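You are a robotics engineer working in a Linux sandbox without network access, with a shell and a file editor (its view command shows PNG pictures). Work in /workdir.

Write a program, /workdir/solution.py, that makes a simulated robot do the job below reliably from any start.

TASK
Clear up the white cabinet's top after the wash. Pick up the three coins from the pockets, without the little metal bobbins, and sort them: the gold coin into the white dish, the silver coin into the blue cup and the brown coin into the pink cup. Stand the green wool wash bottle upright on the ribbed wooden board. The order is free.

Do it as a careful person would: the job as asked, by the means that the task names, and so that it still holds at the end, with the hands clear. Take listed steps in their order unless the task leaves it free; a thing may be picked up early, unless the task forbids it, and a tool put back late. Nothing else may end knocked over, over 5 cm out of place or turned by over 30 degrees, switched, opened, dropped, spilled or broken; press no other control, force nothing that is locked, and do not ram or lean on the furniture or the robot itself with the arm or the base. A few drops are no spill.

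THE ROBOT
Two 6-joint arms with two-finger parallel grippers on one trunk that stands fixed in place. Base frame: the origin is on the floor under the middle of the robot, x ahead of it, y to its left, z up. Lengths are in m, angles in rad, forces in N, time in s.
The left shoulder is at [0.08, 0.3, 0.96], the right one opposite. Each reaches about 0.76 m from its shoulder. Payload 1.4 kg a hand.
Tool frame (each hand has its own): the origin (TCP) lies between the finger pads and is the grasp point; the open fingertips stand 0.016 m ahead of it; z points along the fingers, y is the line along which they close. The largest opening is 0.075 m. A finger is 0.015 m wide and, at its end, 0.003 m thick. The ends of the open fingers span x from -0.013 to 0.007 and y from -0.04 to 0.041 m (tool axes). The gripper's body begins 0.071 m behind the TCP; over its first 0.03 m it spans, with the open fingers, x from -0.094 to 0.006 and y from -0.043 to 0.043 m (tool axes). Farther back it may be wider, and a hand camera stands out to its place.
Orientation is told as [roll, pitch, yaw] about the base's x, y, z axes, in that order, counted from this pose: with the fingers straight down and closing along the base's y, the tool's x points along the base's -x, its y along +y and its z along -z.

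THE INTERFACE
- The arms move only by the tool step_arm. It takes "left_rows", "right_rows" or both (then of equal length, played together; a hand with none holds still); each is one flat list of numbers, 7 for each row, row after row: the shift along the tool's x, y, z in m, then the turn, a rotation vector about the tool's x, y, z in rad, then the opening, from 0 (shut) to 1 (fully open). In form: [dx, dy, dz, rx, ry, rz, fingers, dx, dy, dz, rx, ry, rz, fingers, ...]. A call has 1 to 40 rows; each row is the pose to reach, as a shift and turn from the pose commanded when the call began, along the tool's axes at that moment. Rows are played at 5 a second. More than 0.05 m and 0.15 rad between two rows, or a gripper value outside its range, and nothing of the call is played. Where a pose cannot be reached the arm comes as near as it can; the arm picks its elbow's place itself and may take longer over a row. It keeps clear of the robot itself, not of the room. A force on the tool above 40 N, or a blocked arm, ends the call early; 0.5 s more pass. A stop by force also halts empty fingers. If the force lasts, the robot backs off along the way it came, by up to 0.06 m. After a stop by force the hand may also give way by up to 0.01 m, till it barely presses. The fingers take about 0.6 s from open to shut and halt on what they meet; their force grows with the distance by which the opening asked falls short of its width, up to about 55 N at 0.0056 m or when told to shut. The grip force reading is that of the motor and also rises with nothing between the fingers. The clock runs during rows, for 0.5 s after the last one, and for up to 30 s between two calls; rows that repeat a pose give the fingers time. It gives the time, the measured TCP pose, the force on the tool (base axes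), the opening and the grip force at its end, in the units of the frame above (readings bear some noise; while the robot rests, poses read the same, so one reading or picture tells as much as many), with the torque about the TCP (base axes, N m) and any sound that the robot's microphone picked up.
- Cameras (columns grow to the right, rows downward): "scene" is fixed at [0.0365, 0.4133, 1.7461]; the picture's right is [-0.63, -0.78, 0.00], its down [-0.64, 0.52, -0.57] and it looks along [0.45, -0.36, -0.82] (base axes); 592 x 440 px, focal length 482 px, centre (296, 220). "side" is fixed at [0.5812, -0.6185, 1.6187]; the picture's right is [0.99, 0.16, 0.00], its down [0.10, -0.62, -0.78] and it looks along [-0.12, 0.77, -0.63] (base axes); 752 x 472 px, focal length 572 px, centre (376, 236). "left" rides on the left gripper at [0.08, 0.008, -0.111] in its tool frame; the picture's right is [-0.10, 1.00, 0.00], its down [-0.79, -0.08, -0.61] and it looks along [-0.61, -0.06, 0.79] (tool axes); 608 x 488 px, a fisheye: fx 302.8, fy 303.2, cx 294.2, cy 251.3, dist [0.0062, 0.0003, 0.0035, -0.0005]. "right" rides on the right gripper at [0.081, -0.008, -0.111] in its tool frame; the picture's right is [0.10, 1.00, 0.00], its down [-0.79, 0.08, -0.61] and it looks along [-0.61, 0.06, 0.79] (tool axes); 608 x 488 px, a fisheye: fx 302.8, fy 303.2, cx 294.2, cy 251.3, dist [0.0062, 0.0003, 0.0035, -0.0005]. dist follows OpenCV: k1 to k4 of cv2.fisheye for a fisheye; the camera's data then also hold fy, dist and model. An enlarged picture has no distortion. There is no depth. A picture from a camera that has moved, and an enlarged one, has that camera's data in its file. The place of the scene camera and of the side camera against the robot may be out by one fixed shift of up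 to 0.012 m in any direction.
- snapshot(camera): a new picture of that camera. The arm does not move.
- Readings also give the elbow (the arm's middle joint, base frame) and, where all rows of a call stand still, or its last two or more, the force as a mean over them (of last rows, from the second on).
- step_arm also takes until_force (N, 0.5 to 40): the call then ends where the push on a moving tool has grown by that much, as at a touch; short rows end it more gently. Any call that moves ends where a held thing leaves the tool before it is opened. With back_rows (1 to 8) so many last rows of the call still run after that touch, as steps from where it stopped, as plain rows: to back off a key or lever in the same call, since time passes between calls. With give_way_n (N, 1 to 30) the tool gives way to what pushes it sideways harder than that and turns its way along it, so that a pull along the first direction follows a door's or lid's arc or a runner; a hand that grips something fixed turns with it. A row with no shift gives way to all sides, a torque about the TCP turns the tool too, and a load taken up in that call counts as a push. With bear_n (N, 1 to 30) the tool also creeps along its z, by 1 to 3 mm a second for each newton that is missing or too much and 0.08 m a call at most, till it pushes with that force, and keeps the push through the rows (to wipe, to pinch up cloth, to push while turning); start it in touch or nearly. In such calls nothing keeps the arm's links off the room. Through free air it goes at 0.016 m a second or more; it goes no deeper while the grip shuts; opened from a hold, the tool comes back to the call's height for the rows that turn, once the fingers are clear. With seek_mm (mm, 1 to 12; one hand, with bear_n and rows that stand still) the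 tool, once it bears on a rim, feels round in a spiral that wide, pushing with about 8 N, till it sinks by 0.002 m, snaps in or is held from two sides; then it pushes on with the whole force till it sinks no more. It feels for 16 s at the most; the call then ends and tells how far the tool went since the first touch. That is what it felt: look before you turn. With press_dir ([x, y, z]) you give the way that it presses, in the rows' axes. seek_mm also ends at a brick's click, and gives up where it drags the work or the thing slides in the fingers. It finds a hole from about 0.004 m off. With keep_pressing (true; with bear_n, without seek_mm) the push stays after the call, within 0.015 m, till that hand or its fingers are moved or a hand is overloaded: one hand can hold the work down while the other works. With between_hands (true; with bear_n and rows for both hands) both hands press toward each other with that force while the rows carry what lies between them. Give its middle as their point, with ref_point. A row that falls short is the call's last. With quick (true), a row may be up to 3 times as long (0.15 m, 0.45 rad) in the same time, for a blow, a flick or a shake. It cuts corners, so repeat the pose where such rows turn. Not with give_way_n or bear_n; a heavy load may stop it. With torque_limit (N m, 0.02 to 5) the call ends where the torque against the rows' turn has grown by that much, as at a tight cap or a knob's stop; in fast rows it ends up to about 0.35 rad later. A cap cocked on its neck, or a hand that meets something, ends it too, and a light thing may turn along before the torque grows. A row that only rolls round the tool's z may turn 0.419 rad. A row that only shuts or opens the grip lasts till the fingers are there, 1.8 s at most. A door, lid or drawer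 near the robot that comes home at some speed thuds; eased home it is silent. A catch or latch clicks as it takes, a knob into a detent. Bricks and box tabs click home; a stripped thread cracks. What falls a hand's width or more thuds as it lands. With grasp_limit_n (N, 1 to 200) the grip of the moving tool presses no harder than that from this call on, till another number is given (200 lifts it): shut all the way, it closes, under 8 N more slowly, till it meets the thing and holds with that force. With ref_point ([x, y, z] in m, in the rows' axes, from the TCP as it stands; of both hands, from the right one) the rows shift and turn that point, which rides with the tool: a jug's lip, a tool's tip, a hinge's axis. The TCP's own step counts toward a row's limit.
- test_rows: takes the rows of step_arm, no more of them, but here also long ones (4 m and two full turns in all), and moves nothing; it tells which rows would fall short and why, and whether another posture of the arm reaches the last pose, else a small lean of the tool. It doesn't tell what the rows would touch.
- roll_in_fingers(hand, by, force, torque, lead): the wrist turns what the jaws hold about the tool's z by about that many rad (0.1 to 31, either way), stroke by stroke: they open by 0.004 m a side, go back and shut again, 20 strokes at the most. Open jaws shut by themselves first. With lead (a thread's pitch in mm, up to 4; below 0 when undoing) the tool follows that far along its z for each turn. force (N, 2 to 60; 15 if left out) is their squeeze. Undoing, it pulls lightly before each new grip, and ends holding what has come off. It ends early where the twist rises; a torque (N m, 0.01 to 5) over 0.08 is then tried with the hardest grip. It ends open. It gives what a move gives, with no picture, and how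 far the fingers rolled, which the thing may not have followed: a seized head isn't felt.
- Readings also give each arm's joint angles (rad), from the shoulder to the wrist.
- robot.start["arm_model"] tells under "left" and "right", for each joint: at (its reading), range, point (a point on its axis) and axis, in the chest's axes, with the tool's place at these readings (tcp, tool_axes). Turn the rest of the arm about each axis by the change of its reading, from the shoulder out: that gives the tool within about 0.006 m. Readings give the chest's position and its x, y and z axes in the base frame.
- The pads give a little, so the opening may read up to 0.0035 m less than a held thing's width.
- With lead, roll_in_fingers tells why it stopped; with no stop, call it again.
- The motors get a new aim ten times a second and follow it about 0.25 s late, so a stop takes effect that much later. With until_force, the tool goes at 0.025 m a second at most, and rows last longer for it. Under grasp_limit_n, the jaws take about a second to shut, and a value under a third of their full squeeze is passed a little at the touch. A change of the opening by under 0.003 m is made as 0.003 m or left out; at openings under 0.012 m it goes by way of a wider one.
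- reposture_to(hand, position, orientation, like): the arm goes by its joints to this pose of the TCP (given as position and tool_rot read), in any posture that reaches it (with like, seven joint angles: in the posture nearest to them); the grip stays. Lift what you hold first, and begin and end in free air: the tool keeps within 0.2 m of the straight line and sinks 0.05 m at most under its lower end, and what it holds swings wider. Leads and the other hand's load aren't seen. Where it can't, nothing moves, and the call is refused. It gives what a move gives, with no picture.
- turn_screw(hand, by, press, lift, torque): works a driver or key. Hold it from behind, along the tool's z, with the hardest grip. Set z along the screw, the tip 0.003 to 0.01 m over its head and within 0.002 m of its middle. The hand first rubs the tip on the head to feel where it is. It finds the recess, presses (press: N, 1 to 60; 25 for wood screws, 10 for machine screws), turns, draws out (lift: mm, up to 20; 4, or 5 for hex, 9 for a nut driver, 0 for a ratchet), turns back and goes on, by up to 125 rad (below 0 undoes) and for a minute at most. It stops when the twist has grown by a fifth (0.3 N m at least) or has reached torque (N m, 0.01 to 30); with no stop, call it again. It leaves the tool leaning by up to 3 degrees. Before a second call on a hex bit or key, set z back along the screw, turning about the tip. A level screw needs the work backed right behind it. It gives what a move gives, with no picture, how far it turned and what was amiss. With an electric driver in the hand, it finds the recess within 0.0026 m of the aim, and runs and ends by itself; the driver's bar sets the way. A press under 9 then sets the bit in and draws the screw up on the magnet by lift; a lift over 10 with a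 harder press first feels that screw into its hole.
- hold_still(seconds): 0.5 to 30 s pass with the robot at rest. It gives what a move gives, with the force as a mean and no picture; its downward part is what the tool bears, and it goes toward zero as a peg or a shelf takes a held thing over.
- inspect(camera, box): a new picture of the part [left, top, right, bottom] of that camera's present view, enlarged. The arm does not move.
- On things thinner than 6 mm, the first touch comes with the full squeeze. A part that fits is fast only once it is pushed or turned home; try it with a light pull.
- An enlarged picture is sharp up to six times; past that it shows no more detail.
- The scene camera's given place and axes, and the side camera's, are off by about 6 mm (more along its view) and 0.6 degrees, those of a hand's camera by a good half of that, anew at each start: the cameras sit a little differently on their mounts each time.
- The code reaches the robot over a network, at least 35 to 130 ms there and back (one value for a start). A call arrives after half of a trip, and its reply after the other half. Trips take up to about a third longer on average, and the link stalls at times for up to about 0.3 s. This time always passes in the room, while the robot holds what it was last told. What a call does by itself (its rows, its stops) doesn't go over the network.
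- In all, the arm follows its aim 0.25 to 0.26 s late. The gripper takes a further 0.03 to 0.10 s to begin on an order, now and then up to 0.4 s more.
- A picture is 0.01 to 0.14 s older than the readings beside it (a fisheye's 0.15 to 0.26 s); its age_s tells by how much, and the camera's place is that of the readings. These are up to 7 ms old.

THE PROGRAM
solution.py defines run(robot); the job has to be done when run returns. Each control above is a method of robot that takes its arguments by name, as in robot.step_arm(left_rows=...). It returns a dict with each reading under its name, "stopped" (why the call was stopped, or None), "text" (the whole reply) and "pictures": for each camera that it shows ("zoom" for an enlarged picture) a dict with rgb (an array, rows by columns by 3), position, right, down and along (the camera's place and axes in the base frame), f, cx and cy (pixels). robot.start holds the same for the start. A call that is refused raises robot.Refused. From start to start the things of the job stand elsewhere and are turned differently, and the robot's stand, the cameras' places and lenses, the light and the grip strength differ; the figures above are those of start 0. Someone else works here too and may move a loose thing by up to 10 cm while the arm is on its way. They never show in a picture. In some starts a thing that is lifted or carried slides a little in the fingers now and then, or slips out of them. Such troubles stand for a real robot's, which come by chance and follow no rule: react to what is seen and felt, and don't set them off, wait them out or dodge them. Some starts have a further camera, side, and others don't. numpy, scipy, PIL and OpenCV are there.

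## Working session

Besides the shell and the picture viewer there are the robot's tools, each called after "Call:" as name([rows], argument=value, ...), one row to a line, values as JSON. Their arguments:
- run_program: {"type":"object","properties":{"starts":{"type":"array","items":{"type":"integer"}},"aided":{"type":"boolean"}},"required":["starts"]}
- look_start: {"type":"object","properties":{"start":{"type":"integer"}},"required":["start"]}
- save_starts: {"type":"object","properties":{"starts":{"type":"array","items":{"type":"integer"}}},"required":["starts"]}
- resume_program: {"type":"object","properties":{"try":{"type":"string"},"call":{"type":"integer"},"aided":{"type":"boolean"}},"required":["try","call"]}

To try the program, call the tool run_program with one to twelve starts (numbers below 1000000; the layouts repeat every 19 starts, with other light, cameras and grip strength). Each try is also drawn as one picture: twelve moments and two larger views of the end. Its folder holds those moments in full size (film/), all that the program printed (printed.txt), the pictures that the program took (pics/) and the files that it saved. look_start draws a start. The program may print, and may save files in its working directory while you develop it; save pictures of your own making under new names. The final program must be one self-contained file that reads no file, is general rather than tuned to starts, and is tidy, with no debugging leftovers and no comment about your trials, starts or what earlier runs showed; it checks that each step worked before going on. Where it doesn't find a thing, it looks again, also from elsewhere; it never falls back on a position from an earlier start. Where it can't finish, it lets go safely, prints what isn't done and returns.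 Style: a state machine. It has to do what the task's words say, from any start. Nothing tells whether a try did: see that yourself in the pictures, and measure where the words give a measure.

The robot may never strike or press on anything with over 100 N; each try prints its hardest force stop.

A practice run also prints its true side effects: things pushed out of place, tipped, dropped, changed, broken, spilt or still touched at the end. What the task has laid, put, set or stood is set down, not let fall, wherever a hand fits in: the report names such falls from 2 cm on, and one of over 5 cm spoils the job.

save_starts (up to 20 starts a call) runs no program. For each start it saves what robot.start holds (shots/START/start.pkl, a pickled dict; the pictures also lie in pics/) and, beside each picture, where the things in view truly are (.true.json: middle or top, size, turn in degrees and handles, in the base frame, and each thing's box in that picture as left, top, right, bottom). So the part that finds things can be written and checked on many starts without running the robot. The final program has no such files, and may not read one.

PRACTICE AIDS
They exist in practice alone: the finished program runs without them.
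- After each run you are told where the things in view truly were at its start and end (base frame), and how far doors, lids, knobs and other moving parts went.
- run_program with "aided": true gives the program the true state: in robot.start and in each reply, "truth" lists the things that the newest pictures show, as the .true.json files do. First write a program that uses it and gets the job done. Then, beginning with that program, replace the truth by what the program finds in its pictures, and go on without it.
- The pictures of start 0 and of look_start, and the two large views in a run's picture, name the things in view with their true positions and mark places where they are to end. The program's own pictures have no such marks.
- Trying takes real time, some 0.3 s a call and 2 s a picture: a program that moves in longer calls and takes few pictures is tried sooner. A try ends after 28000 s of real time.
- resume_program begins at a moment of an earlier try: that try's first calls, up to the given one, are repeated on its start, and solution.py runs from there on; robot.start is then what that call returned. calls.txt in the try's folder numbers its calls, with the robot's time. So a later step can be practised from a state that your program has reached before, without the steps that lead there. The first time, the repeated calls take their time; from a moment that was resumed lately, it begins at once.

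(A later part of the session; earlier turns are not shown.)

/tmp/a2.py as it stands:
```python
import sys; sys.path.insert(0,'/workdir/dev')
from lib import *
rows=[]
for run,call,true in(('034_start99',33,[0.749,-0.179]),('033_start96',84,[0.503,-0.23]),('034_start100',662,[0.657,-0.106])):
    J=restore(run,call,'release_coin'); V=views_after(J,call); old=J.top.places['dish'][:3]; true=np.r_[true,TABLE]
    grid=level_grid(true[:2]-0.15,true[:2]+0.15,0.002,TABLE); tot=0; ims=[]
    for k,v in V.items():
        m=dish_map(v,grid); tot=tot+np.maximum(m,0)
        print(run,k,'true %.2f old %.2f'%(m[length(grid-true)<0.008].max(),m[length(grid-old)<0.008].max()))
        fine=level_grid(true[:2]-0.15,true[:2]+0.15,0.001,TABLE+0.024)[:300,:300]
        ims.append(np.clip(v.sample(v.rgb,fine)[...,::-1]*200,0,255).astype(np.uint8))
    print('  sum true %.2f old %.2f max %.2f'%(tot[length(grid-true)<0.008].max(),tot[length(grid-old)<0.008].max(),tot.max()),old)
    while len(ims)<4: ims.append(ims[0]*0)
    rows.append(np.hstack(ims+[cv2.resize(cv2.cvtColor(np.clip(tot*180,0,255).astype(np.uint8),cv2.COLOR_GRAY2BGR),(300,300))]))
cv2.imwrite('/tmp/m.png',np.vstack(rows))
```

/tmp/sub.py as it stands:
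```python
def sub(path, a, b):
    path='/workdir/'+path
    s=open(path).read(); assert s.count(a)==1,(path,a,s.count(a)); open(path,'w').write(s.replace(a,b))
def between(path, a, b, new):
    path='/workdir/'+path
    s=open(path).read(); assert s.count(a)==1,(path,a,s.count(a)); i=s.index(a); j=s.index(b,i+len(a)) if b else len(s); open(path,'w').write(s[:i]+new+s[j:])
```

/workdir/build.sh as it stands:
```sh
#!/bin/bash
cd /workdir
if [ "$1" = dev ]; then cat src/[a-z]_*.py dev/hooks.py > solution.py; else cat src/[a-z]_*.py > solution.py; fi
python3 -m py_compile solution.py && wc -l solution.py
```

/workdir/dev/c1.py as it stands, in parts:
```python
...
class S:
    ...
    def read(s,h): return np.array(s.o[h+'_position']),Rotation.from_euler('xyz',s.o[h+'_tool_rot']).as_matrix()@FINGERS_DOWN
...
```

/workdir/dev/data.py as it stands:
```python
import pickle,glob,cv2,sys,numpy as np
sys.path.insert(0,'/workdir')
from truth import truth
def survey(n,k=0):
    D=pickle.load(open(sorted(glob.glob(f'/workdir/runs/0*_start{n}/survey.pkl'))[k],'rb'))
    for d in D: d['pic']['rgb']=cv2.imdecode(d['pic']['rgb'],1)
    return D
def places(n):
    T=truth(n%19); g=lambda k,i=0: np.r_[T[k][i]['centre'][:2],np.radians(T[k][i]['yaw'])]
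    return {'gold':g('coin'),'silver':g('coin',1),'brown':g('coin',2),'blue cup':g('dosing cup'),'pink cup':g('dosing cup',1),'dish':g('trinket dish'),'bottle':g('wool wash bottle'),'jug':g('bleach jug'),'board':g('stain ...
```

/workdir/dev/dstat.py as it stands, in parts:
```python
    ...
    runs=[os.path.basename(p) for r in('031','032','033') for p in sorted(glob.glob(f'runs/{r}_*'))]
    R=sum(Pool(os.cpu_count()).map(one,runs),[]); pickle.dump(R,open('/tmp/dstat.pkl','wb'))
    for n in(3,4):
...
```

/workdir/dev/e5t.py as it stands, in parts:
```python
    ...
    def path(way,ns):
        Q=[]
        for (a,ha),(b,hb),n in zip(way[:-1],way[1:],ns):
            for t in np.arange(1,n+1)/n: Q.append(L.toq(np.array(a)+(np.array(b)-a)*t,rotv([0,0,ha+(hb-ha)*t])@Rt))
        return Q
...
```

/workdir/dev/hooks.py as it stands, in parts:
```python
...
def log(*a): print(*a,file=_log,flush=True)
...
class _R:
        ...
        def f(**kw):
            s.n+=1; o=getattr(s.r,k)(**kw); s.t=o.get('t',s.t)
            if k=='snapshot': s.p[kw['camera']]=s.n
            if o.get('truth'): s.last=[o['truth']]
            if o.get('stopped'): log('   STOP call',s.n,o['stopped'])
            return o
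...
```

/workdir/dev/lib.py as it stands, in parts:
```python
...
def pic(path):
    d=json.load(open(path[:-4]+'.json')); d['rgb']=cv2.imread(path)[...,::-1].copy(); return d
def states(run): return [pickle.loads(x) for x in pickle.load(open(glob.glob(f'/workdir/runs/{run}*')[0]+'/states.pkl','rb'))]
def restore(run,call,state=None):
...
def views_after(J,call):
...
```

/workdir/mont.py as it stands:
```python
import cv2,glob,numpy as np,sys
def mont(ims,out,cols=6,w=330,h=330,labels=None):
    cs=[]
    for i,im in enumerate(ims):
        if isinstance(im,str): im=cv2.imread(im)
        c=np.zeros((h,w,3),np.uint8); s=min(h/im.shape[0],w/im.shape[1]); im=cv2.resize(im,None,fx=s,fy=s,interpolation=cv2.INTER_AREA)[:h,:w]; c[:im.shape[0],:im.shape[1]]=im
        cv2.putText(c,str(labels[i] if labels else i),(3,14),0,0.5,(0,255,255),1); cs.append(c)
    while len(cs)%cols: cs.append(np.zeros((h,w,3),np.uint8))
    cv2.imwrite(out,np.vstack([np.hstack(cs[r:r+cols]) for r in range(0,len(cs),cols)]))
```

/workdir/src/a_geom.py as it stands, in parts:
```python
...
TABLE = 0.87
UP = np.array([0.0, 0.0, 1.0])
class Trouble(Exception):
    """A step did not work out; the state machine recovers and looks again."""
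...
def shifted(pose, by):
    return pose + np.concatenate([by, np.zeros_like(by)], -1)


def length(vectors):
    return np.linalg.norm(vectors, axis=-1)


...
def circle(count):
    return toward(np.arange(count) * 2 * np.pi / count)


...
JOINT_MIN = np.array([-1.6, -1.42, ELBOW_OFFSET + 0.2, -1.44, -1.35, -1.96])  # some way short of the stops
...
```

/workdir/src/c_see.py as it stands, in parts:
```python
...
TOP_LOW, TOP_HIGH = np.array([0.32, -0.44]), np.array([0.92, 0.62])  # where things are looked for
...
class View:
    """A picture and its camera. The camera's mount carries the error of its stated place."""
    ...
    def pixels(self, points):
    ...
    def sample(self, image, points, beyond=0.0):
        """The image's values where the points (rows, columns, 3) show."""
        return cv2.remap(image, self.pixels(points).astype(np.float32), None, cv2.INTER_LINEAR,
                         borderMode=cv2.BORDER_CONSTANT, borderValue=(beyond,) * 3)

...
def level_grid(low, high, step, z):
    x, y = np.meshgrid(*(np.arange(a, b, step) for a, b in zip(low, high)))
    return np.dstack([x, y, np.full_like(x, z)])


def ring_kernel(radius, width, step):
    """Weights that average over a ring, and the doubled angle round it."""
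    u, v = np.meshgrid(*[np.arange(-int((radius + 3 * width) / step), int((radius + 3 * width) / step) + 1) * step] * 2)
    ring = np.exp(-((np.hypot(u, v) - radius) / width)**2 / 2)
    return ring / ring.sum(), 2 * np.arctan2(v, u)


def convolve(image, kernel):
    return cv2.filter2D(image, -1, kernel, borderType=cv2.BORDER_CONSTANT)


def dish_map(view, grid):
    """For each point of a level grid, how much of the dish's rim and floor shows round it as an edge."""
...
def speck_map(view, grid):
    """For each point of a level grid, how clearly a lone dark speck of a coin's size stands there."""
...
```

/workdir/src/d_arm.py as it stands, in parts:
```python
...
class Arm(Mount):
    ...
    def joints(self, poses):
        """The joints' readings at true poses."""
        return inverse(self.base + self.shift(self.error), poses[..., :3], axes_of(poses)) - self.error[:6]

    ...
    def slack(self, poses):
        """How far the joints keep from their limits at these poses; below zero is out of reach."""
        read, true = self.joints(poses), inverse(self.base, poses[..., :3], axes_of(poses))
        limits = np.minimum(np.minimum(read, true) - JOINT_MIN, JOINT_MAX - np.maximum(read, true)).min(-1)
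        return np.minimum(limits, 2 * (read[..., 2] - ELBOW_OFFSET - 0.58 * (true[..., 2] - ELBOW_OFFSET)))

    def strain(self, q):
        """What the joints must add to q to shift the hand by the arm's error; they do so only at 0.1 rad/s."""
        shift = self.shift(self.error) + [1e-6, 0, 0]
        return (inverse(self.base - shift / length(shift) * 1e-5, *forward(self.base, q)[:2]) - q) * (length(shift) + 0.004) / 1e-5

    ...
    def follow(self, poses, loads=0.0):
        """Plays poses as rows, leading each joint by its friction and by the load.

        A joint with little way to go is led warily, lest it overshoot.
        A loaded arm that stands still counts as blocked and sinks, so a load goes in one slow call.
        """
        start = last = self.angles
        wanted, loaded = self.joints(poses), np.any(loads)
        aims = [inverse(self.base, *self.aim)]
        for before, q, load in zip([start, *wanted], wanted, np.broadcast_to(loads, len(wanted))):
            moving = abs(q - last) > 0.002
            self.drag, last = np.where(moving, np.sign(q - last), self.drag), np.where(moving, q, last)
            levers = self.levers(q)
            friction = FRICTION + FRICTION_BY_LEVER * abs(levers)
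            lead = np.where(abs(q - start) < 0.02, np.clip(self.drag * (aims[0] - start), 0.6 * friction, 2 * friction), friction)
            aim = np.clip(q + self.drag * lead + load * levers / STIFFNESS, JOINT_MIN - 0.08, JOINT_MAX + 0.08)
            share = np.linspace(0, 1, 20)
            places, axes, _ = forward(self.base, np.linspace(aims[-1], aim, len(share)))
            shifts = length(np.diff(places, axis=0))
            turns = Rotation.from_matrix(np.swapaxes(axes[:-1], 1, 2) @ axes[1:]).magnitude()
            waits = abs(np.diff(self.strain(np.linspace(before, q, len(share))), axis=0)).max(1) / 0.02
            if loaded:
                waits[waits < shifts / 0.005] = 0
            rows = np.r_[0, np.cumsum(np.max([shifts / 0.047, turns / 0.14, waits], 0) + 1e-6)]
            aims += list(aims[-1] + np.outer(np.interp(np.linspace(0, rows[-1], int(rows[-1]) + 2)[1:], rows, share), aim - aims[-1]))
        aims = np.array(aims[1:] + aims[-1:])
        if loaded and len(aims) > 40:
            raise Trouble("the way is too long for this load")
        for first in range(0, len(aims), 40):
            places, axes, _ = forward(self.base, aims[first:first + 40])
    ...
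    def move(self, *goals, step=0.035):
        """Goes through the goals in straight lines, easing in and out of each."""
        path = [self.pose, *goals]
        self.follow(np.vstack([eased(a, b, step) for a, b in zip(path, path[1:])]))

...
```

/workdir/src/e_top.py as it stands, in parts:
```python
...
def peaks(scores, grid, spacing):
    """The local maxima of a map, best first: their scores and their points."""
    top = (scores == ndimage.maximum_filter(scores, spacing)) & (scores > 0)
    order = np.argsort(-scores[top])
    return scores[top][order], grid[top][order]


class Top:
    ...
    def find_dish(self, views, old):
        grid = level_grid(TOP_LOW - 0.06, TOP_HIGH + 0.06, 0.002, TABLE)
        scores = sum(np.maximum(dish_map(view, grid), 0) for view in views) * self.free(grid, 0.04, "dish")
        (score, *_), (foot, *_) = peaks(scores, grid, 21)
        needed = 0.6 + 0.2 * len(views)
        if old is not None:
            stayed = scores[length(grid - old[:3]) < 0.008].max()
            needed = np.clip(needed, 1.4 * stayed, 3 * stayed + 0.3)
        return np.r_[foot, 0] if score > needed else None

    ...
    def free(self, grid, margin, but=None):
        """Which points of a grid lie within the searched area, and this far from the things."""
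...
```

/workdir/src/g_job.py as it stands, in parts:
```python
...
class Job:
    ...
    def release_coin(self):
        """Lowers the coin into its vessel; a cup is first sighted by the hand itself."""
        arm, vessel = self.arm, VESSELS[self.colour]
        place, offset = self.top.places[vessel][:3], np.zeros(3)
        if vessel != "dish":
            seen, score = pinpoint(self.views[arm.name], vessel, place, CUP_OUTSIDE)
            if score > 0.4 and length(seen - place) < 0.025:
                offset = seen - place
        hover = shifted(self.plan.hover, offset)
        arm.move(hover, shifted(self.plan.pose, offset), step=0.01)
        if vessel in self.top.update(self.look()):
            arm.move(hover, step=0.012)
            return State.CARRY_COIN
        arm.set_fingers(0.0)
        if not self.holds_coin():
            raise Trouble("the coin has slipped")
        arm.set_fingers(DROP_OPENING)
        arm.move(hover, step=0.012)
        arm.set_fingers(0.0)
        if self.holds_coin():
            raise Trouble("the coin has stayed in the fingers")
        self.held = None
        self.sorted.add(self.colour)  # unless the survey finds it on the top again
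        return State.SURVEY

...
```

View /tmp/m.png

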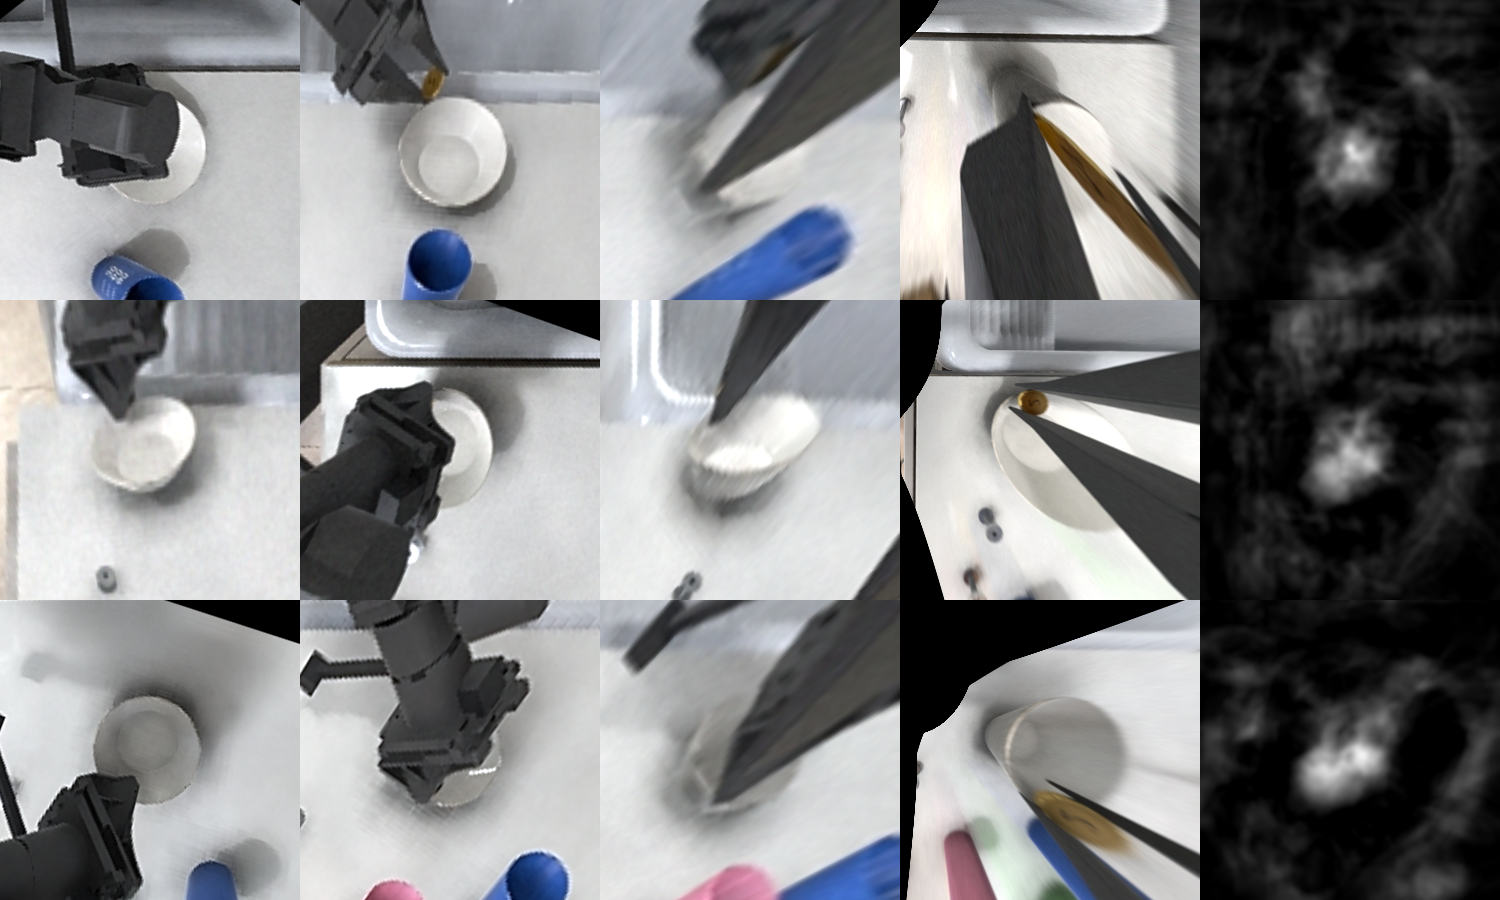

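```bash
cd /workdir && python3 - <<'E'
import pickle,numpy as np
R=pickle.load(open('/tmp/dstat.pkl','rb'))
bad=[r for r in R if r[7]>np.clip(0.6+0.2*r[4],1.4*r[5],2*r[5]+0.3)]
print(len(R),bad)
exec(open('/tmp/sub.py').read())
sub('src/e_top.py','3 * stayed + 0.3','2 * stayed + 0.3')
sub('src/d_arm.py','''        wanted, loaded = self.joints(poses), np.any(loads)
''','''        wanted, loaded = self.joints(poses), np.any(loads)
        if wanted[:, 2].min() < min(JOINT_MIN[2], start[2]) - 0.05:
            raise Trouble(f"the {self.name} arm cannot reach so far")
''')
sub('src/d_arm.py','''            waits = abs(np.diff(self.strain(np.linspace(before, q, len(share))), axis=0)).max(1) / 0.02
''','''            waits = np.minimum(abs(np.diff(self.strain(np.linspace(before, q, len(share))), axis=0)).max(1) / 0.02, 2)
''')
E
grep -n "waits" src/d_arm.py; grep -h "step_arm" runs/031_start76/calls.txt | head -5; sed -n 1,12p runs/031_start76/calls.txt
```

```text
676 [('033_start98', 15, 'read_coin', None, 3, 0.942412257194519, 0.5846798419952393, 1.3718817234039307)]
164:            waits = np.minimum(abs(np.diff(self.strain(np.linspace(before, q, len(share))), axis=0)).max(1) / 0.02, 2)
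166:                waits[waits < shifts / 0.005] = 0
167:            rows = np.r_[0, np.cumsum(np.max([shifts / 0.047, turns / 0.14, waits], 0) + 1e-6)]
1 2.0 s step_arm
3 6.4 s step_arm
4 8.4 s step_arm
6 12.8 s step_arm
9 15.2 s step_arm
1 2.0 s step_arm
2 2.8 s reposture_to
3 6.4 s step_arm
4 8.4 s step_arm
5 9.2 s reposture_to
6 12.8 s step_arm
7 12.9 s snapshot
8 13.0 s snapshot
9 15.2 s step_arm
10 17.4 s step_arm
11 17.5 s snapshot
12 17.6 s snapshot
```

```bash
cd /workdir && python3 - <<'E'
exec(open('/tmp/sub.py').read())
sub('src/g_job.py','''        hover = shifted(self.plan.hover, offset)
        arm.move(hover, shifted(self.plan.pose, offset), step=0.01)
''','''        hover, pose = shifted(self.plan.hover, offset), shifted(self.plan.pose, offset)
        if arm.slack(np.array([hover, pose])).min() < -0.03:
            place[:2] += offset[:2]
            raise Trouble(f"the {vessel} stands farther off than planned")
        arm.move(hover, pose, step=0.01)
''')
E
cat > /tmp/a3.py <<'E'
import sys; sys.path.insert(0,'/workdir/dev')
from lib import *
J=restore('033_start98',15,'read_coin'); V=views_after(J,15); V.pop('side')
grid=level_grid(TOP_LOW-0.06,TOP_HIGH+0.06,0.002,TABLE)
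ms={k:np.maximum(dish_map(v,grid),0) for k,v in V.items()}
tot=sum(ms.values())*J.top.free(grid,0.04,'dish'); s,p=peaks(tot,grid,21); print(s[:4],p[:4],J.top.places['dish'])
i=np.unravel_index(tot.argmax(),tot.shape); print({k:m[i] for k,m in ms.items()})
ims=[]
for v in V.values():
    im=v.picture['rgb'][...,::-1].copy()
    for q in v.pixels(p[0]+circle(40)*0.0545+UP*0.024): cv2.circle(im,tuple(int(a) for a in q),1,(0,0,255),-1)
    ims.append(cv2.resize(im,(600,480)))
cv2.imwrite('/tmp/m.png',np.hstack(ims))
E
timeout 300 python3 /tmp/a3.py
```

```text
[1.37 1.13 0.94 0.73] [[ 0.46  0.01  0.87]
 [ 0.43  0.18  0.87]
 [ 0.57 -0.12  0.87]
 [ 0.4  -0.1   0.87]] [ 0.57 -0.12  0.87  0.  ]
{'scene': np.float32(0.46098948), 'left': np.float32(0.5113813), 'right': np.float32(0.39951098)}
```

View /tmp/m.png

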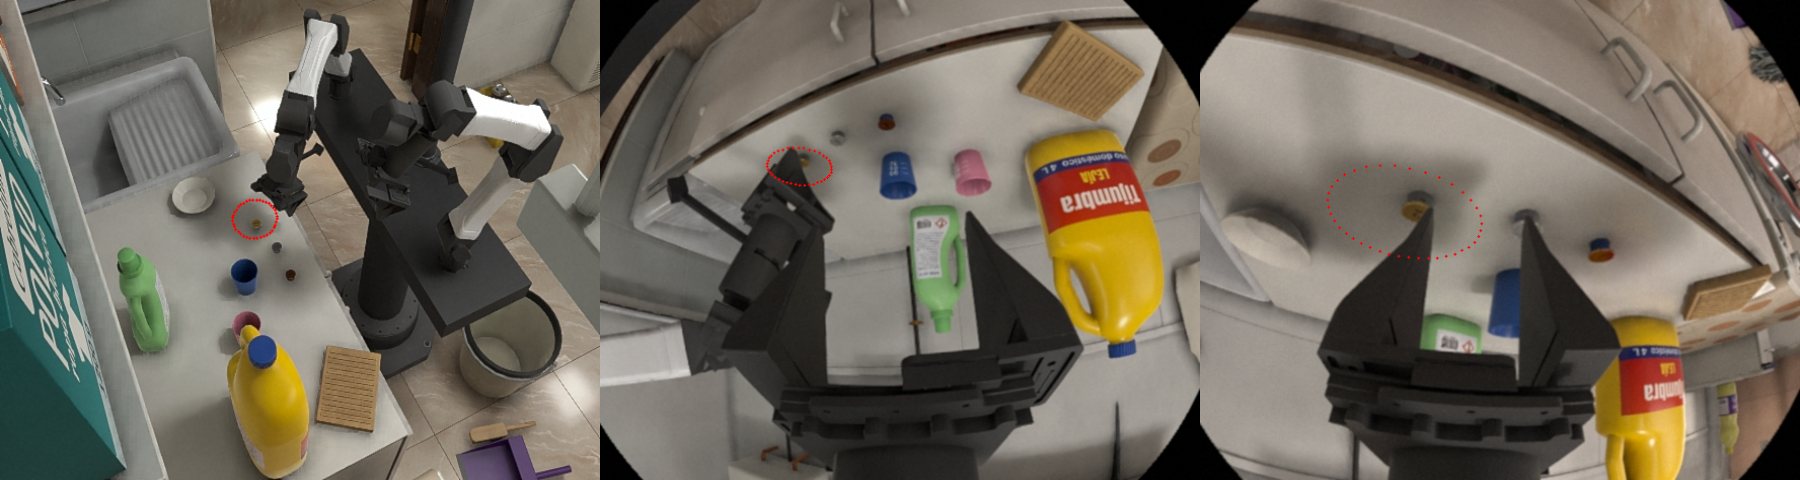

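```bash
cd /workdir && cat > dev/dstat2.py <<'E'
import sys; sys.path.insert(0,'/workdir/dev')
from lib import *
from multiprocessing import Pool
cv2.setNumThreads(1)
VAR=[(None,5),(0.012,5),(0.006,5),(0.012,3.5),(0.006,3.5)]
def dmaps(view, grid):
    step = grid[0, 1, 0] - grid[0, 0, 0]; out=[0.0]*len(VAR)
    shade = cv2.GaussianBlur(np.log(view.value + 0.02), (0, 0), 0.7)
    for height, radius, weight in ((0.024, 0.0545, 1.0), (0.007, 0.031, 0.5)):
        flat0 = cv2.GaussianBlur(view.sample(shade, grid + UP * height), (0, 0), 0.0012 / step)
        white = ndimage.binary_erosion(view.sample(view.plain.astype(np.float32), grid + UP * height) > 0.5, iterations=2)
        ring, angle = ring_kernel(radius, 0.0025, step); w=white.astype(np.float32)
        for i,(s,e) in enumerate(VAR):
            down, right = np.gradient(flat0, step)
            if s:
                den=cv2.GaussianBlur(w,(0,0),s/step)+1e-3
                down,right=(g-cv2.GaussianBlur(g*w,(0,0),s/step)/den for g in(down,right))
            energy = white / (right**2 + down**2 + e**2)
            out[i] = out[i]+weight * (convolve((right**2 - down**2) * energy, ring * np.cos(angle)) + convolve(2 * right * down * energy, ring * np.sin(angle)))
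    return np.maximum(out,0)
def one(run):
    out=[]; S=states(run)
    for s in S:
        if s['state'] not in('release_coin','carry_coin','read_coin','survey'): continue
        try: J=restore(run,s['call'],s['state']); V=views_after(J,s['call'])
        except Exception as e: continue
        if len(V)<3: continue
        T=[t for x in S for r in x['truth'] for t in r if t['name']=='trinket dish' and abs(x['call']-s['call'])<12]
        if not T: continue
        true=np.r_[T[-1]['centre'][:2],TABLE]
        grid=level_grid(TOP_LOW-0.06,TOP_HIGH+0.06,0.002,TABLE)
        ms={k:dmaps(v,grid) for k,v in V.items()}; d=length(grid-true); free=J.top.free(grid,0.04,'dish')
        for use in {tuple(ms),tuple(k for k in ms if k!='side')}:
            tot=sum(ms[k] for k in use)*free
            out.append((run,s['call'],s['state'],s['colour'],len(use),np.array([[t[d<0.008].max(),t[(d>0.015)&(d<0.04)].max(),t[d>0.04].max()] for t in tot])))
    return out
if __name__=='__main__':
    runs=[os.path.basename(p) for r in('031','032','033') for p in sorted(glob.glob(f'runs/{r}_*'))]
    R=sum(Pool(2).map(one,runs,1),[]); pickle.dump(R,open('/tmp/dstat2.pkl','wb'))
    for i,v in enumerate(VAR):
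      for n in(3,4):
        for tag,f in(('rel gold',lambda r:r[2]=='release_coin' and r[3]=='gold'),('survey',lambda r:r[2]=='survey'),('all',lambda r:True)):
            A=np.array([r[5][i] for r in R if f(r) and r[4]==n])
            print(v,n,tag,len(A),'true',np.percentile(A[:,0],[0,5,50]),'near/true',np.percentile(A[:,1]/A[:,0],[50,95,100]),'far',np.percentile(A[:,2],[50,95,100]),'far/true',np.percentile(A[:,2]/A[:,0],[50,95,100]))
E
time timeout 560 python3 dev/dstat2.py
```

```text
(None, 5) 3 rel gold 27 true [0.37 0.56 0.89] near/true [0.82 1.45 1.91] far [0.64 0.84 0.89] far/true [0.75 1.24 1.56]
(None, 5) 3 survey 110 true [1.09 1.46 2.14] near/true [0.56 1.05 1.3 ] far [0.82 1.02 1.12] far/true [0.39 0.6  0.7 ]
(None, 5) 3 all 358 true [0.37 0.77 1.52] near/true [0.65 1.1  1.91] far [0.73 0.99 1.37] far/true [0.48 0.88 1.56]
(None, 5) 4 rel gold 17 true [0.56 0.65 1.28] near/true [0.78 1.21 1.55] far [0.77 0.96 1.04] far/true [0.61 1.25 1.34]
(None, 5) 4 survey 68 true [2.12 2.21 2.92] near/true [0.55 0.67 0.7 ] far [0.93 1.22 1.35] far/true [0.33 0.44 0.6 ]
(None, 5) 4 all 224 true [0.56 1.11 2.23] near/true [0.61 0.9  1.55] far [0.85 1.19 1.7 ] far/true [0.38 0.73 1.34]
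(0.012, 5) 3 rel gold 27 true [0.37 0.5  0.92] near/true [0.69 0.94 1.21] far [0.43 0.53 0.55] far/true [0.48 0.71 1.25]
(0.012, 5) 3 survey 110 true [1.   1.16 1.89] near/true [0.66 1.09 1.21] far [0.52 0.66 0.72] far/true [0.28 0.49 0.54]
(0.012, 5) 3 all 358 true [0.37 0.76 1.41] near/true [0.7  1.01 1.32] far [0.47 0.63 0.77] far/true [0.33 0.57 1.25]
(0.012, 5) 4 rel gold 17 true [0.63 0.7  1.36] near/true [0.73 0.89 0.89] far [0.55 0.63 0.67] far/true [0.45 0.83 0.99]
(0.012, 5) 4 survey 68 true [1.79 1.87 2.62] near/true [0.65 0.75 0.78] far [0.63 0.77 0.83] far/true [0.26 0.31 0.32]
(0.012, 5) 4 all 224 true [0.63 1.12 2.08] near/true [0.67 0.84 1.16] far [0.57 0.77 0.91] far/true [0.28 0.48 0.99]
(0.006, 5) 3 rel gold 27 true [0.3  0.39 0.81] near/true [0.7  1.04 1.17] far [0.36 0.46 0.48] far/true [0.49 0.87 1.31]
(0.006, 5) 3 survey 110 true [0.86 0.98 1.6 ] near/true [0.67 1.06 1.14] far [0.44 0.55 0.62] far/true [0.28 0.5  0.57]
(0.006, 5) 3 all 358 true [0.3  0.69 1.26] near/true [0.68 1.01 1.21] far [0.4  0.54 0.62] far/true [0.31 0.58 1.31]
(0.006, 5) 4 rel gold 17 true [0.56 0.59 1.3 ] near/true [0.7  0.85 0.9 ] far [0.46 0.54 0.54] far/true [0.37 0.8  0.89]
(0.006, 5) 4 survey 68 true [1.57 1.61 2.28] near/true [0.66 0.78 0.82] far [0.53 0.69 0.73] far/true [0.24 0.3  0.33]
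(0.006, 5) 4 all 224 true [0.56 1.01 1.88] near/true [0.67 0.82 1.15] far [0.48 0.65 0.73] far/true [0.27 0.46 0.89]
(0.012, 3.5) 3 rel gold 27 true [0.41 0.56 0.94] near/true [0.7  0.92 1.2 ] far [0.47 0.6  0.62] far/true [0.49 0.8  1.22]
(0.012, 3.5) 3 survey 110 true [1.08 1.27 2.04] near/true [0.69 1.11 1.24] far [0.57 0.74 0.83] far/true [0.29 0.49 0.55]
(0.012, 3.5) 3 all 358 true [0.41 0.82 1.52] near/true [0.73 1.03 1.37] far [0.52 0.7  0.85] far/true [0.34 0.6  1.22]
(0.012, 3.5) 4 rel gold 17 true [0.67 0.78 1.42] near/true [0.75 0.9  0.91] far [0.6  0.72 0.75] far/true [0.45 0.84 1.04]
(0.012, 3.5) 4 survey 68 true [1.94 2.03 2.85] near/true [0.69 0.78 0.81] far [0.69 0.83 0.95] far/true [0.26 0.33 0.34]
(0.012, 3.5) 4 all 224 true [0.67 1.2  2.23] near/true [0.7  0.87 1.18] far [0.64 0.83 1.01] far/true [0.29 0.51 1.04]
(0.006, 3.5) 3 rel gold 27 true [0.34 0.43 0.9 ] near/true [0.73 1.05 1.17] far [0.4  0.49 0.54] far/true [0.5  0.92 1.29]
(0.006, 3.5) 3 survey 110 true [0.94 1.1  1.8 ] near/true [0.7  1.07 1.17] far [0.48 0.59 0.68] far/true [0.28 0.47 0.56]
(0.006, 3.5) 3 all 358 true [0.34 0.76 1.38] near/true [0.71 1.04 1.24] far [0.45 0.59 0.68] far/true [0.32 0.58 1.29]
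(0.006, 3.5) 4 rel gold 17 true [0.63 0.65 1.42] near/true [0.73 0.88 0.93] far [0.51 0.61 0.61] far/true [0.39 0.79 0.9 ]
(0.006, 3.5) 4 survey 68 true [1.74 1.8  2.53] near/true [0.68 0.81 0.87] far [0.58 0.75 0.79] far/true [0.24 0.29 0.3 ]
(0.006, 3.5) 4 all 224 true [0.63 1.09 2.07] near/true [0.7  0.84 1.13] far [0.53 0.71 0.81] far/true [0.27 0.47 0.9 ]
real	6m31.416s
user	11m57.092s
sys	0m11.373s
```

```bash
cd /workdir && python3 - <<'E'
exec(open('/tmp/sub.py').read())
between('src/c_see.py','def dish_map(view, grid):','def speck_map(view, grid):','''def dish_map(view, grid):
    """For each point of a level grid, how much of the dish's rim and floor shows round it as a sharp edge."""
    def blurred(image, width):
        return cv2.GaussianBlur(image.astype(np.float32), (0, 0), width / step)

    step, score = grid[0, 1, 0] - grid[0, 0, 0], 0.0
    shade = cv2.GaussianBlur(np.log(view.value + 0.02), (0, 0), 0.7)
    for height, radius, weight in ((0.024, 0.0545, 1.0), (0.007, 0.031, 0.5)):
        level = grid + UP * height
        white = ndimage.binary_erosion(view.sample(view.plain.astype(np.float32), level) > 0.5, iterations=2)
        down, right = (slope - blurred(slope * white, 0.012) / (blurred(white, 0.012) + 0.001)
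                       for slope in np.gradient(blurred(view.sample(shade, level), 0.0012), step))
        energy = white / (right**2 + down**2 + 5.0**2)
        ring, angle = ring_kernel(radius, 0.0025, step)
        score += weight * (convolve((right**2 - down**2) * energy, ring * np.cos(angle))
                           + convolve(2 * right * down * energy, ring * np.sin(angle)))
    return score


''')
between('src/e_top.py','        needed = 0.6 + 0.2 * len(views)\n','    def find_specks','''        needed = 0.35 + 0.15 * len(views) if old is None else 0.3 + 1.3 * scores[length(grid - old[:3]) < 0.008].max(initial=0.25)
        return np.r_[foot, 0] if score > needed else None

''')
E
cat /tmp/sub.py; sed -n '/def dish_map/,/def speck_map/p' src/c_see.py | tail -6;  sed -n '/def find_dish/,/def free/p' src/e_top.py
timeout 200 python3 /tmp/a2.py
cat > dev/dfirst.py <<'E'
import sys; sys.path.insert(0,'/workdir/dev')
from lib import *
from multiprocessing import Pool
cv2.setNumThreads(1)
def one(run):
    S=states(run); s=S[1]; J=restore(run,s['call'],s['state'])
    fs=[f for f in sorted(glob.glob(J.dir+'/pics/*.png')) if not os.path.basename(f).startswith('000')][:2+len(J.mounts)]
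    V=[(f.split('_')[-1][:-4],f) for f in fs]; V=[(c,View(pic(f),J.mounts[c])) for c,f in V]
    true=[t for r in S[0]['truth'] for t in r if t['name']=='trinket dish'][0]['centre']
    grid=level_grid(TOP_LOW-0.06,TOP_HIGH+0.06,0.002,TABLE); ms=[(c,np.maximum(dish_map(v,grid),0)) for c,v in V]; o=[]
    for skip in ('','side'):
        tot=sum(m for c,m in ms if c!=skip)*J.top.free(grid,0.04,'dish'); sc,p=peaks(tot,grid,21)
        o.append('%d views %.2f (next %.2f) err %s'%(sum(c!=skip for c,m in ms),sc[0],sc[1],((p[0][:2]-true[:2])*1000).round().astype(int)))
    return run,o
if __name__=='__main__':
    runs=[os.path.basename(p) for r in sys.argv[1:] for p in sorted(glob.glob(f'runs/{r}_*'))]
    for r in Pool(2).map(one,runs,1): print(*r)
E
timeout 300 python3 dev/dfirst.py 030 031 032 033 034
```

```text
def sub(path, a, b):
    path='/workdir/'+path
    s=open(path).read(); assert s.count(a)==1,(path,a,s.count(a)); open(path,'w').write(s.replace(a,b))
def between(path, a, b, new):
    path='/workdir/'+path
    s=open(path).read(); assert s.count(a)==1,(path,a,s.count(a)); i=s.index(a); j=s.index(b,i+len(a)) if b else len(s); open(path,'w').write(s[:i]+new+s[j:])
        score += weight * (convolve((right**2 - down**2) * energy, ring * np.cos(angle))
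                           + convolve(2 * right * down * energy, ring * np.sin(angle)))
    return score


def speck_map(view, grid):
    def find_dish(self, views, old):
        grid = level_grid(TOP_LOW - 0.06, TOP_HIGH + 0.06, 0.002, TABLE)
        scores = sum(np.maximum(dish_map(view, grid), 0) for view in views) * self.free(grid, 0.04, "dish")
        (score, *_), (foot, *_) = peaks(scores, grid, 21)
        needed = 0.35 + 0.15 * len(views) if old is None else 0.3 + 1.3 * scores[length(grid - old[:3]) < 0.008].max(initial=0.25)
        return np.r_[foot, 0] if score > needed else None

    def find_specks(self, views):
        grid = level_grid(TOP_LOW - 0.03, TOP_HIGH + 0.03, 0.002, TABLE)
        maps = np.sort([speck_map(view, grid) for view in views], 0)
        scores = (maps[-3:].mean(0) + maps.mean(0)) / 2 * self.free(grid, 0.01)
        self.specks = [(score, foot + UP * (BOBBIN_HEIGHT + COIN_THICKNESS))
                       for score, foot in zip(*peaks(scores, grid, 15)) if score > 0.25][:12]

    def free(self, grid, margin, but=None):
034_start99 scene true 0.30 old 0.10
034_start99 side true 0.65 old -0.06
034_start99 left true 0.25 old -0.08
034_start99 right true 0.13 old 0.10
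  sum true 1.24 old 0.16 max 1.24 [ 0.73 -0.23  0.87]
033_start96 scene true 0.48 old 0.00
033_start96 side true 0.24 old 0.02
033_start96 left true 0.27 old 0.00
033_start96 right true 0.29 old 0.07
  sum true 1.13 old 0.07 max 1.13 [ 0.48 -0.28  0.87]
034_start100 scene true 0.38 old -0.01
034_start100 side true 0.15 old 0.06
034_start100 left true 0.28 old 0.17
034_start100 right true 0.39 old -0.06
  sum true 0.92 old 0.22 max 1.00 [ 0.64 -0.07  0.87]
030_start60 ['6 views 4.06 (next 0.78) err [-4 -4]', '5 views 3.38 (next 0.62) err [-4 -2]']
030_start65 ['6 views 3.81 (next 0.97) err [-4  0]', '5 views 3.10 (next 0.74) err [-4  0]']
030_start69 ['6 views 3.00 (next 0.78) err [-7 -3]', '5 views 2.61 (next 0.65) err [-9 -1]']
031_start76 ['6 views 4.26 (next 1.10) err [-3  2]', '5 views 3.47 (next 0.76) err [-3  2]']
031_start77 ['6 views 4.41 (next 1.14) err [-2 -6]', '5 views 3.60 (next 0.88) err [-2 -4]']
031_start78 ['6 views 4.38 (next 0.98) err [-2  3]', '5 views 3.74 (next 0.85) err [0 3]']
031_start79 ['6 views 4.20 (next 0.83) err [-4 -4]', '5 views 3.48 (next 0.65) err [-4 -4]']
031_start80 ['6 views 3.64 (next 0.90) err [-5  3]', '5 views 2.91 (next 0.71) err [-5  3]']
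031_start81 ['6 views 4.62 (next 1.04) err [3 0]', '5 views 3.71 (next 1.04) err [3 0]']
031_start82 ['6 views 3.59 (next 0.78) err [ 2 -3]', '5 views 2.85 (next 0.64) err [ 2 -1]']
031_start83 ['6 views 4.67 (next 1.04) err [ 0 -3]', '5 views 3.78 (next 0.87) err [ 0 -3]']
031_start84 ['6 views 4.15 (next 1.14) err [-2  0]', '5 views 3.40 (next 0.93) err [-4  0]']
031_start85 ['6 views 3.52 (next 0.77) err [ 1 -3]', '5 views 2.74 (next 0.70) err [ 1 -3]']
031_start86 ['6 views 3.44 (next 0.91) err [ 0 -2]', '5 views 2.76 (next 0.91) err [0 0]']
031_start87 ['6 views 4.91 (next 0.86) err [1 1]', '5 views 4.15 (next 0.86) err [1 1]']
032_start60 ['5 views 3.61 (next 0.66) err [-2 -2]', '5 views 3.61 (next 0.66) err [-2 -2]']
032_start86 ['5 views 2.54 (next 0.80) err [-6 -2]', '5 views 2.54 (next 0.80) err [-6 -2]']
032_start88 ['5 views 2.78 (next 0.91) err [-3 -3]', '5 views 2.78 (next 0.91) err [-3 -3]']
032_start89 ['5 views 2.35 (next 1.01) err [-6  2]', '5 views 2.35 (next 1.01) err [-6  2]']
032_start90 ['5 views 3.37 (next 0.59) err [-11   3]', '5 views 3.37 (next 0.59) err [-11   3]']
032_start91 ['5 views 3.71 (next 0.69) err [0 1]', '5 views 3.71 (next 0.69) err [0 1]']
032_start92 ['5 views 3.42 (next 0.94) err [-11   1]', '5 views 3.42 (next 0.94) err [-11   1]']
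032_start93 ['5 views 3.45 (next 0.99) err [ 0 -2]', '5 views 3.45 (next 0.99) err [ 0 -2]']
032_start94 ['5 views 4.02 (next 0.89) err [0 2]', '5 views 4.02 (next 0.89) err [0 2]']
032_start95 ['5 views 4.01 (next 0.72) err [-5  0]', '5 views 4.01 (next 0.72) err [-5  0]']
033_start96 ['6 views 4.55 (next 1.10) err [-4  0]', '5 views 3.91 (next 1.02) err [-4  0]']
033_start97 ['6 views 4.46 (next 1.00) err [0 3]', '5 views 3.72 (next 0.92) err [2 3]']
033_start98 ['6 views 4.20 (next 0.89) err [ 0 -4]', '5 views 3.56 (next 0.89) err [ 0 -4]']
034_start100 ['6 views 4.49 (next 1.01) err [-3  2]', '5 views 3.63 (next 0.91) err [-3  2]']
034_start96 ['6 views 4.71 (next 1.11) err [-4  0]', '5 views 4.06 (next 1.02) err [-4  0]']
034_start99 ['6 views 3.71 (next 0.83) err [ 1 -1]', '5 views 2.98 (next 0.69) err [ 1 -1]']
```

```bash
cd /workdir && python3 - <<'E'
exec(open('/tmp/sub.py').read())
between('src/e_top.py','        needed = 0.35 + 0.15','    def find_specks','''        rival = 0.15 * len(views) if old is None else scores[length(grid - old[:3]) < 0.008].max(initial=0.25)
        return np.r_[foot, 0] if score > 0.3 + 1.3 * rival else None

''')
E
./build.sh dev && cat >> solution.py <<'E'
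SHIFT=[('release_coin','dish',(-0.02,-0.05),'gold'),('release_coin','dish',(0.06,0.02),'gold'),('release_coin','dish',(-0.03,0.03),'gold'),('release_coin','pink cup',(0.03,-0.02),'brown')]
E
```

```text
1546 solution.py
```

Call:
run_program(starts=[99,100], aided=true)

```text
start 99: the program ran to its end; ended at 295 s after 190 calls; force stops 0; side effects: none; picture: runs/035_start99/film.png
truly, at the start (base frame, m): coin middle [0.581, -0.15, 0.883], turned -90.0 degrees; trinket dish middle [0.749, -0.179, 0.882], turned 151.0 degrees; coin middle [0.561, -0.07, 0.883], turned -90.0 degrees; dosing cup middle [0.727, -0.037, 0.901], turned -60.0 degrees; coin middle [0.561, 0.01, 0.883], turned -90.0 degrees; dosing cup middle [0.702, 0.056, 0.901], turned 18.0 degrees; wool wash bottle middle [0.796, 0.196, 0.993], turned 167.0 degrees; stain board middle [0.584, 0.203, 0.879], turned -118.0 degrees; steel bobbin middle [0.581, -0.15, 0.876], turned -90.0 degrees; steel bobbin middle [0.561, -0.07, 0.876], turned -90.0 degrees; bleach jug middle [0.62, 0.419, 1.053], turned -90.0 degrees; bobbin middle [0.561, 0.01, 0.876], turned -90.0 degrees; washer cancel button middle [0.33, 0.664, 0.75], slid to -0.0 (shut 0.0, open 0.004); butane regulator middle [0.587, 0.345, 0.609], turned to 0.0 degrees (shut 90.0, open 0.0); vinegar bottle middle [0.456, 0.099, 0.575], turned -88.0 degrees; washer start button middle [0.33, 0.712, 0.75], slid to -0.0 (shut 0.0, open 0.004)
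truly, at the end (base frame, m): coin middle [0.75, -0.163, 0.879], turned -156.0 degrees; trinket dish middle [0.75, -0.177, 0.882], turned 156.0 degrees; coin middle [0.724, -0.037, 0.875], turned 150.0 degrees; dosing cup middle [0.725, -0.044, 0.901], turned -64.0 degrees; coin middle [0.706, 0.049, 0.875], turned -67.0 degrees; dosing cup middle [0.702, 0.056, 0.901], turned 18.0 degrees; wool wash bottle middle [0.59, 0.196, 1.011], turned 168.0 degrees; stain board middle [0.584, 0.203, 0.879], turned -118.0 degrees; wool wash bottle cap middle [0.585, 0.197, 1.146], turned 168.0 degrees; bleach jug cap middle [0.62, 0.42, 1.227], turned -90.0 degrees; bleach jug middle [0.62, 0.419, 1.053], turned -90.0 degrees; steel bobbin middle [0.581, -0.149, 0.876], turned -90.0 degrees; steel bobbin middle [0.561, -0.07, 0.876], turned -90.0 degrees
truly, parts that move: washer cancel button slides from 0 (shut) to 4 (open) mm: -0 at the start, -0 to -0 on the way, -0 at the end; butane regulator turns from 90 (shut) to 0 (open) degrees: 0 at the start, 0 to 0 on the way, 0 at the end; washer start button slides from 0 (shut) to 4 (open) mm: -0 at the start, -0 to -0 on the way, -0 at the end; hot tap turns from 0 (shut) to 120 (open) degrees: 0 at the start, 0 to 0 on the way, 0 at the end; cold tap turns from 0 (shut) to 120 (open) degrees: 0 at the start, 0 to 0 on the way, 0 at the end; washer wall switch turns from -7 (shut) to 7 (open) degrees: 7 at the start, 7 to 7 on the way, 7 at the end
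RELEASE_COIN: the dish stands farther off than planned
RELEASE_COIN: the pink cup stands farther off than planned

start 100: the program ran to its end; ended at 291 s after 187 calls; force stops 0; side effects: none; picture: runs/035_start100/film.png
truly, at the start (base frame, m): coin middle [0.51, -0.049, 0.883], turned -90.0 degrees; trinket dish middle [0.635, -0.124, 0.882], turned -86.0 degrees; coin middle [0.49, 0.031, 0.883], turned -90.0 degrees; dosing cup middle [0.722, 0.049, 0.901], turned -163.0 degrees; coin middle [0.49, 0.111, 0.883], turned -90.0 degrees; dosing cup middle [0.585, 0.076, 0.901], turned -127.0 degrees; wool wash bottle middle [0.741, 0.185, 0.993], turned 116.0 degrees; stain board middle [0.53, 0.402, 0.879], turned -179.0 degrees; bobbin middle [0.49, 0.111, 0.876], turned -90.0 degrees; steel bobbin middle [0.51, -0.049, 0.876], turned -90.0 degrees; steel bobbin middle [0.49, 0.031, 0.876], turned -90.0 degrees; bleach jug middle [0.67, 0.419, 1.053], turned -90.0 degrees; washer cancel button middle [0.38, 0.664, 0.75], slid to -0.0 (shut 0.0, open 0.004); vinegar bottle middle [0.506, 0.099, 0.575], turned -88.0 degrees; limescale remover bottle middle [0.498, -0.096, 0.555], turned -94.0 degrees; wool wash bottle cap middle [0.739, 0.19, 1.128], turned 116.0 degrees
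truly, at the end (base frame, m): coin middle [0.634, -0.124, 0.879], turned -105.0 degrees; trinket dish middle [0.634, -0.125, 0.882], turned -89.0 degrees; coin middle [0.724, 0.057, 0.875], turned 57.0 degrees; dosing cup middle [0.722, 0.049, 0.901], turned -162.0 degrees; dosing cup middle [0.587, 0.074, 0.901], turned -126.0 degrees; wool wash bottle middle [0.528, 0.403, 1.011], turned 118.0 degrees; stain board middle [0.53, 0.402, 0.879], turned -179.0 degrees; wool wash bottle cap middle [0.526, 0.407, 1.146], turned 118.0 degrees; bobbin middle [0.49, 0.111, 0.876], turned -90.0 degrees; steel bobbin middle [0.49, 0.031, 0.876], turned -90.0 degrees; steel bobbin middle [0.51, -0.049, 0.876], turned -90.0 degrees; bleach jug cap middle [0.67, 0.42, 1.227], turned -90.0 degrees
truly, parts that move: washer cancel button slides from 0 (shut) to 4 (open) mm: -0 at the start, -0 to -0 on the way, -0 at the end; washer wall switch turns from -7 (shut) to 7 (open) degrees: 7 at the start, 7 to 7 on the way, 7 at the end
RELEASE_COIN: the dish stands farther off than planned
```

```bash
cd /workdir; python3 dev/sum.py 035 | cut -c1-260
```

```text
035_start100 h[-1 -2 -1] -> [-1 -2 -1] 0 
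   [RELEASE_COIN call 33 moved {'dish': ([0.632, -0.122], '[-3  2]')}] 
   [RELEASE_COIN call 44 !! Trouble('the dish stands farther off than planned')] 
   [CARRY_COIN call 45 moved {'dish': ([0.632, -0.122], '[-3  2]')}] 
   [RELEASE_COIN call 55 moved {'dish': ([0.636, -0.126], '[ 2 -1]')}] r:gold 0.891>0.879 | h[-1 2 -1] -> [-1 1 -2] 1 
   [RELEASE_COIN call 100 moved {'pink cup': ([0.584, 0.076], '[-3  1]')}] l:brown 0.942>0.875 | h[-1 2 0] -> [0 1 -1] 1 l:silver 0.943>0.875 | B 0.0  tilt 1.649 h[-1 0 1] -> [-1 0 1] 0 gap 0.0474 hop 10 lift 49 END 187 290.6
035_start99 h[-4 1 -1] -> [0 0 -1] 1 
   [RELEASE_COIN call 34 moved {'dish': ([0.748, -0.18], '[-2 -3]')}] 
   [RELEASE_COIN call 45 !! Trouble('the dish stands farther off than planned')] 
   [CARRY_COIN call 46 moved {'dish': ([0.76, -0.176], '[10  1]')}] 
   [RELEASE_COIN call 57 moved {'dish': ([0.748, -0.182], '[-2 -5]')}] r:gold 0.897>0.879 | h[-2 1 -1] -> [-2 1 -1] 0 
   [RELEASE_COIN call 101 !! Trouble('the pink cup stands farther off than planned')] 
   [CARRY_COIN call 102 moved {'pink cup': ([0.701, 0.056], '[-1  0]')}] l:brown 0.942>0.875 | h[-1 -1 0] -> [-1 -1 0] 0 r:silver 0.952>0.875 | B 0.5  tilt 1.763 h[-3 -1 1] -> [1 0 0] 3 gap 0.0475 hop 8 lift 47 END 190 294.3
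```

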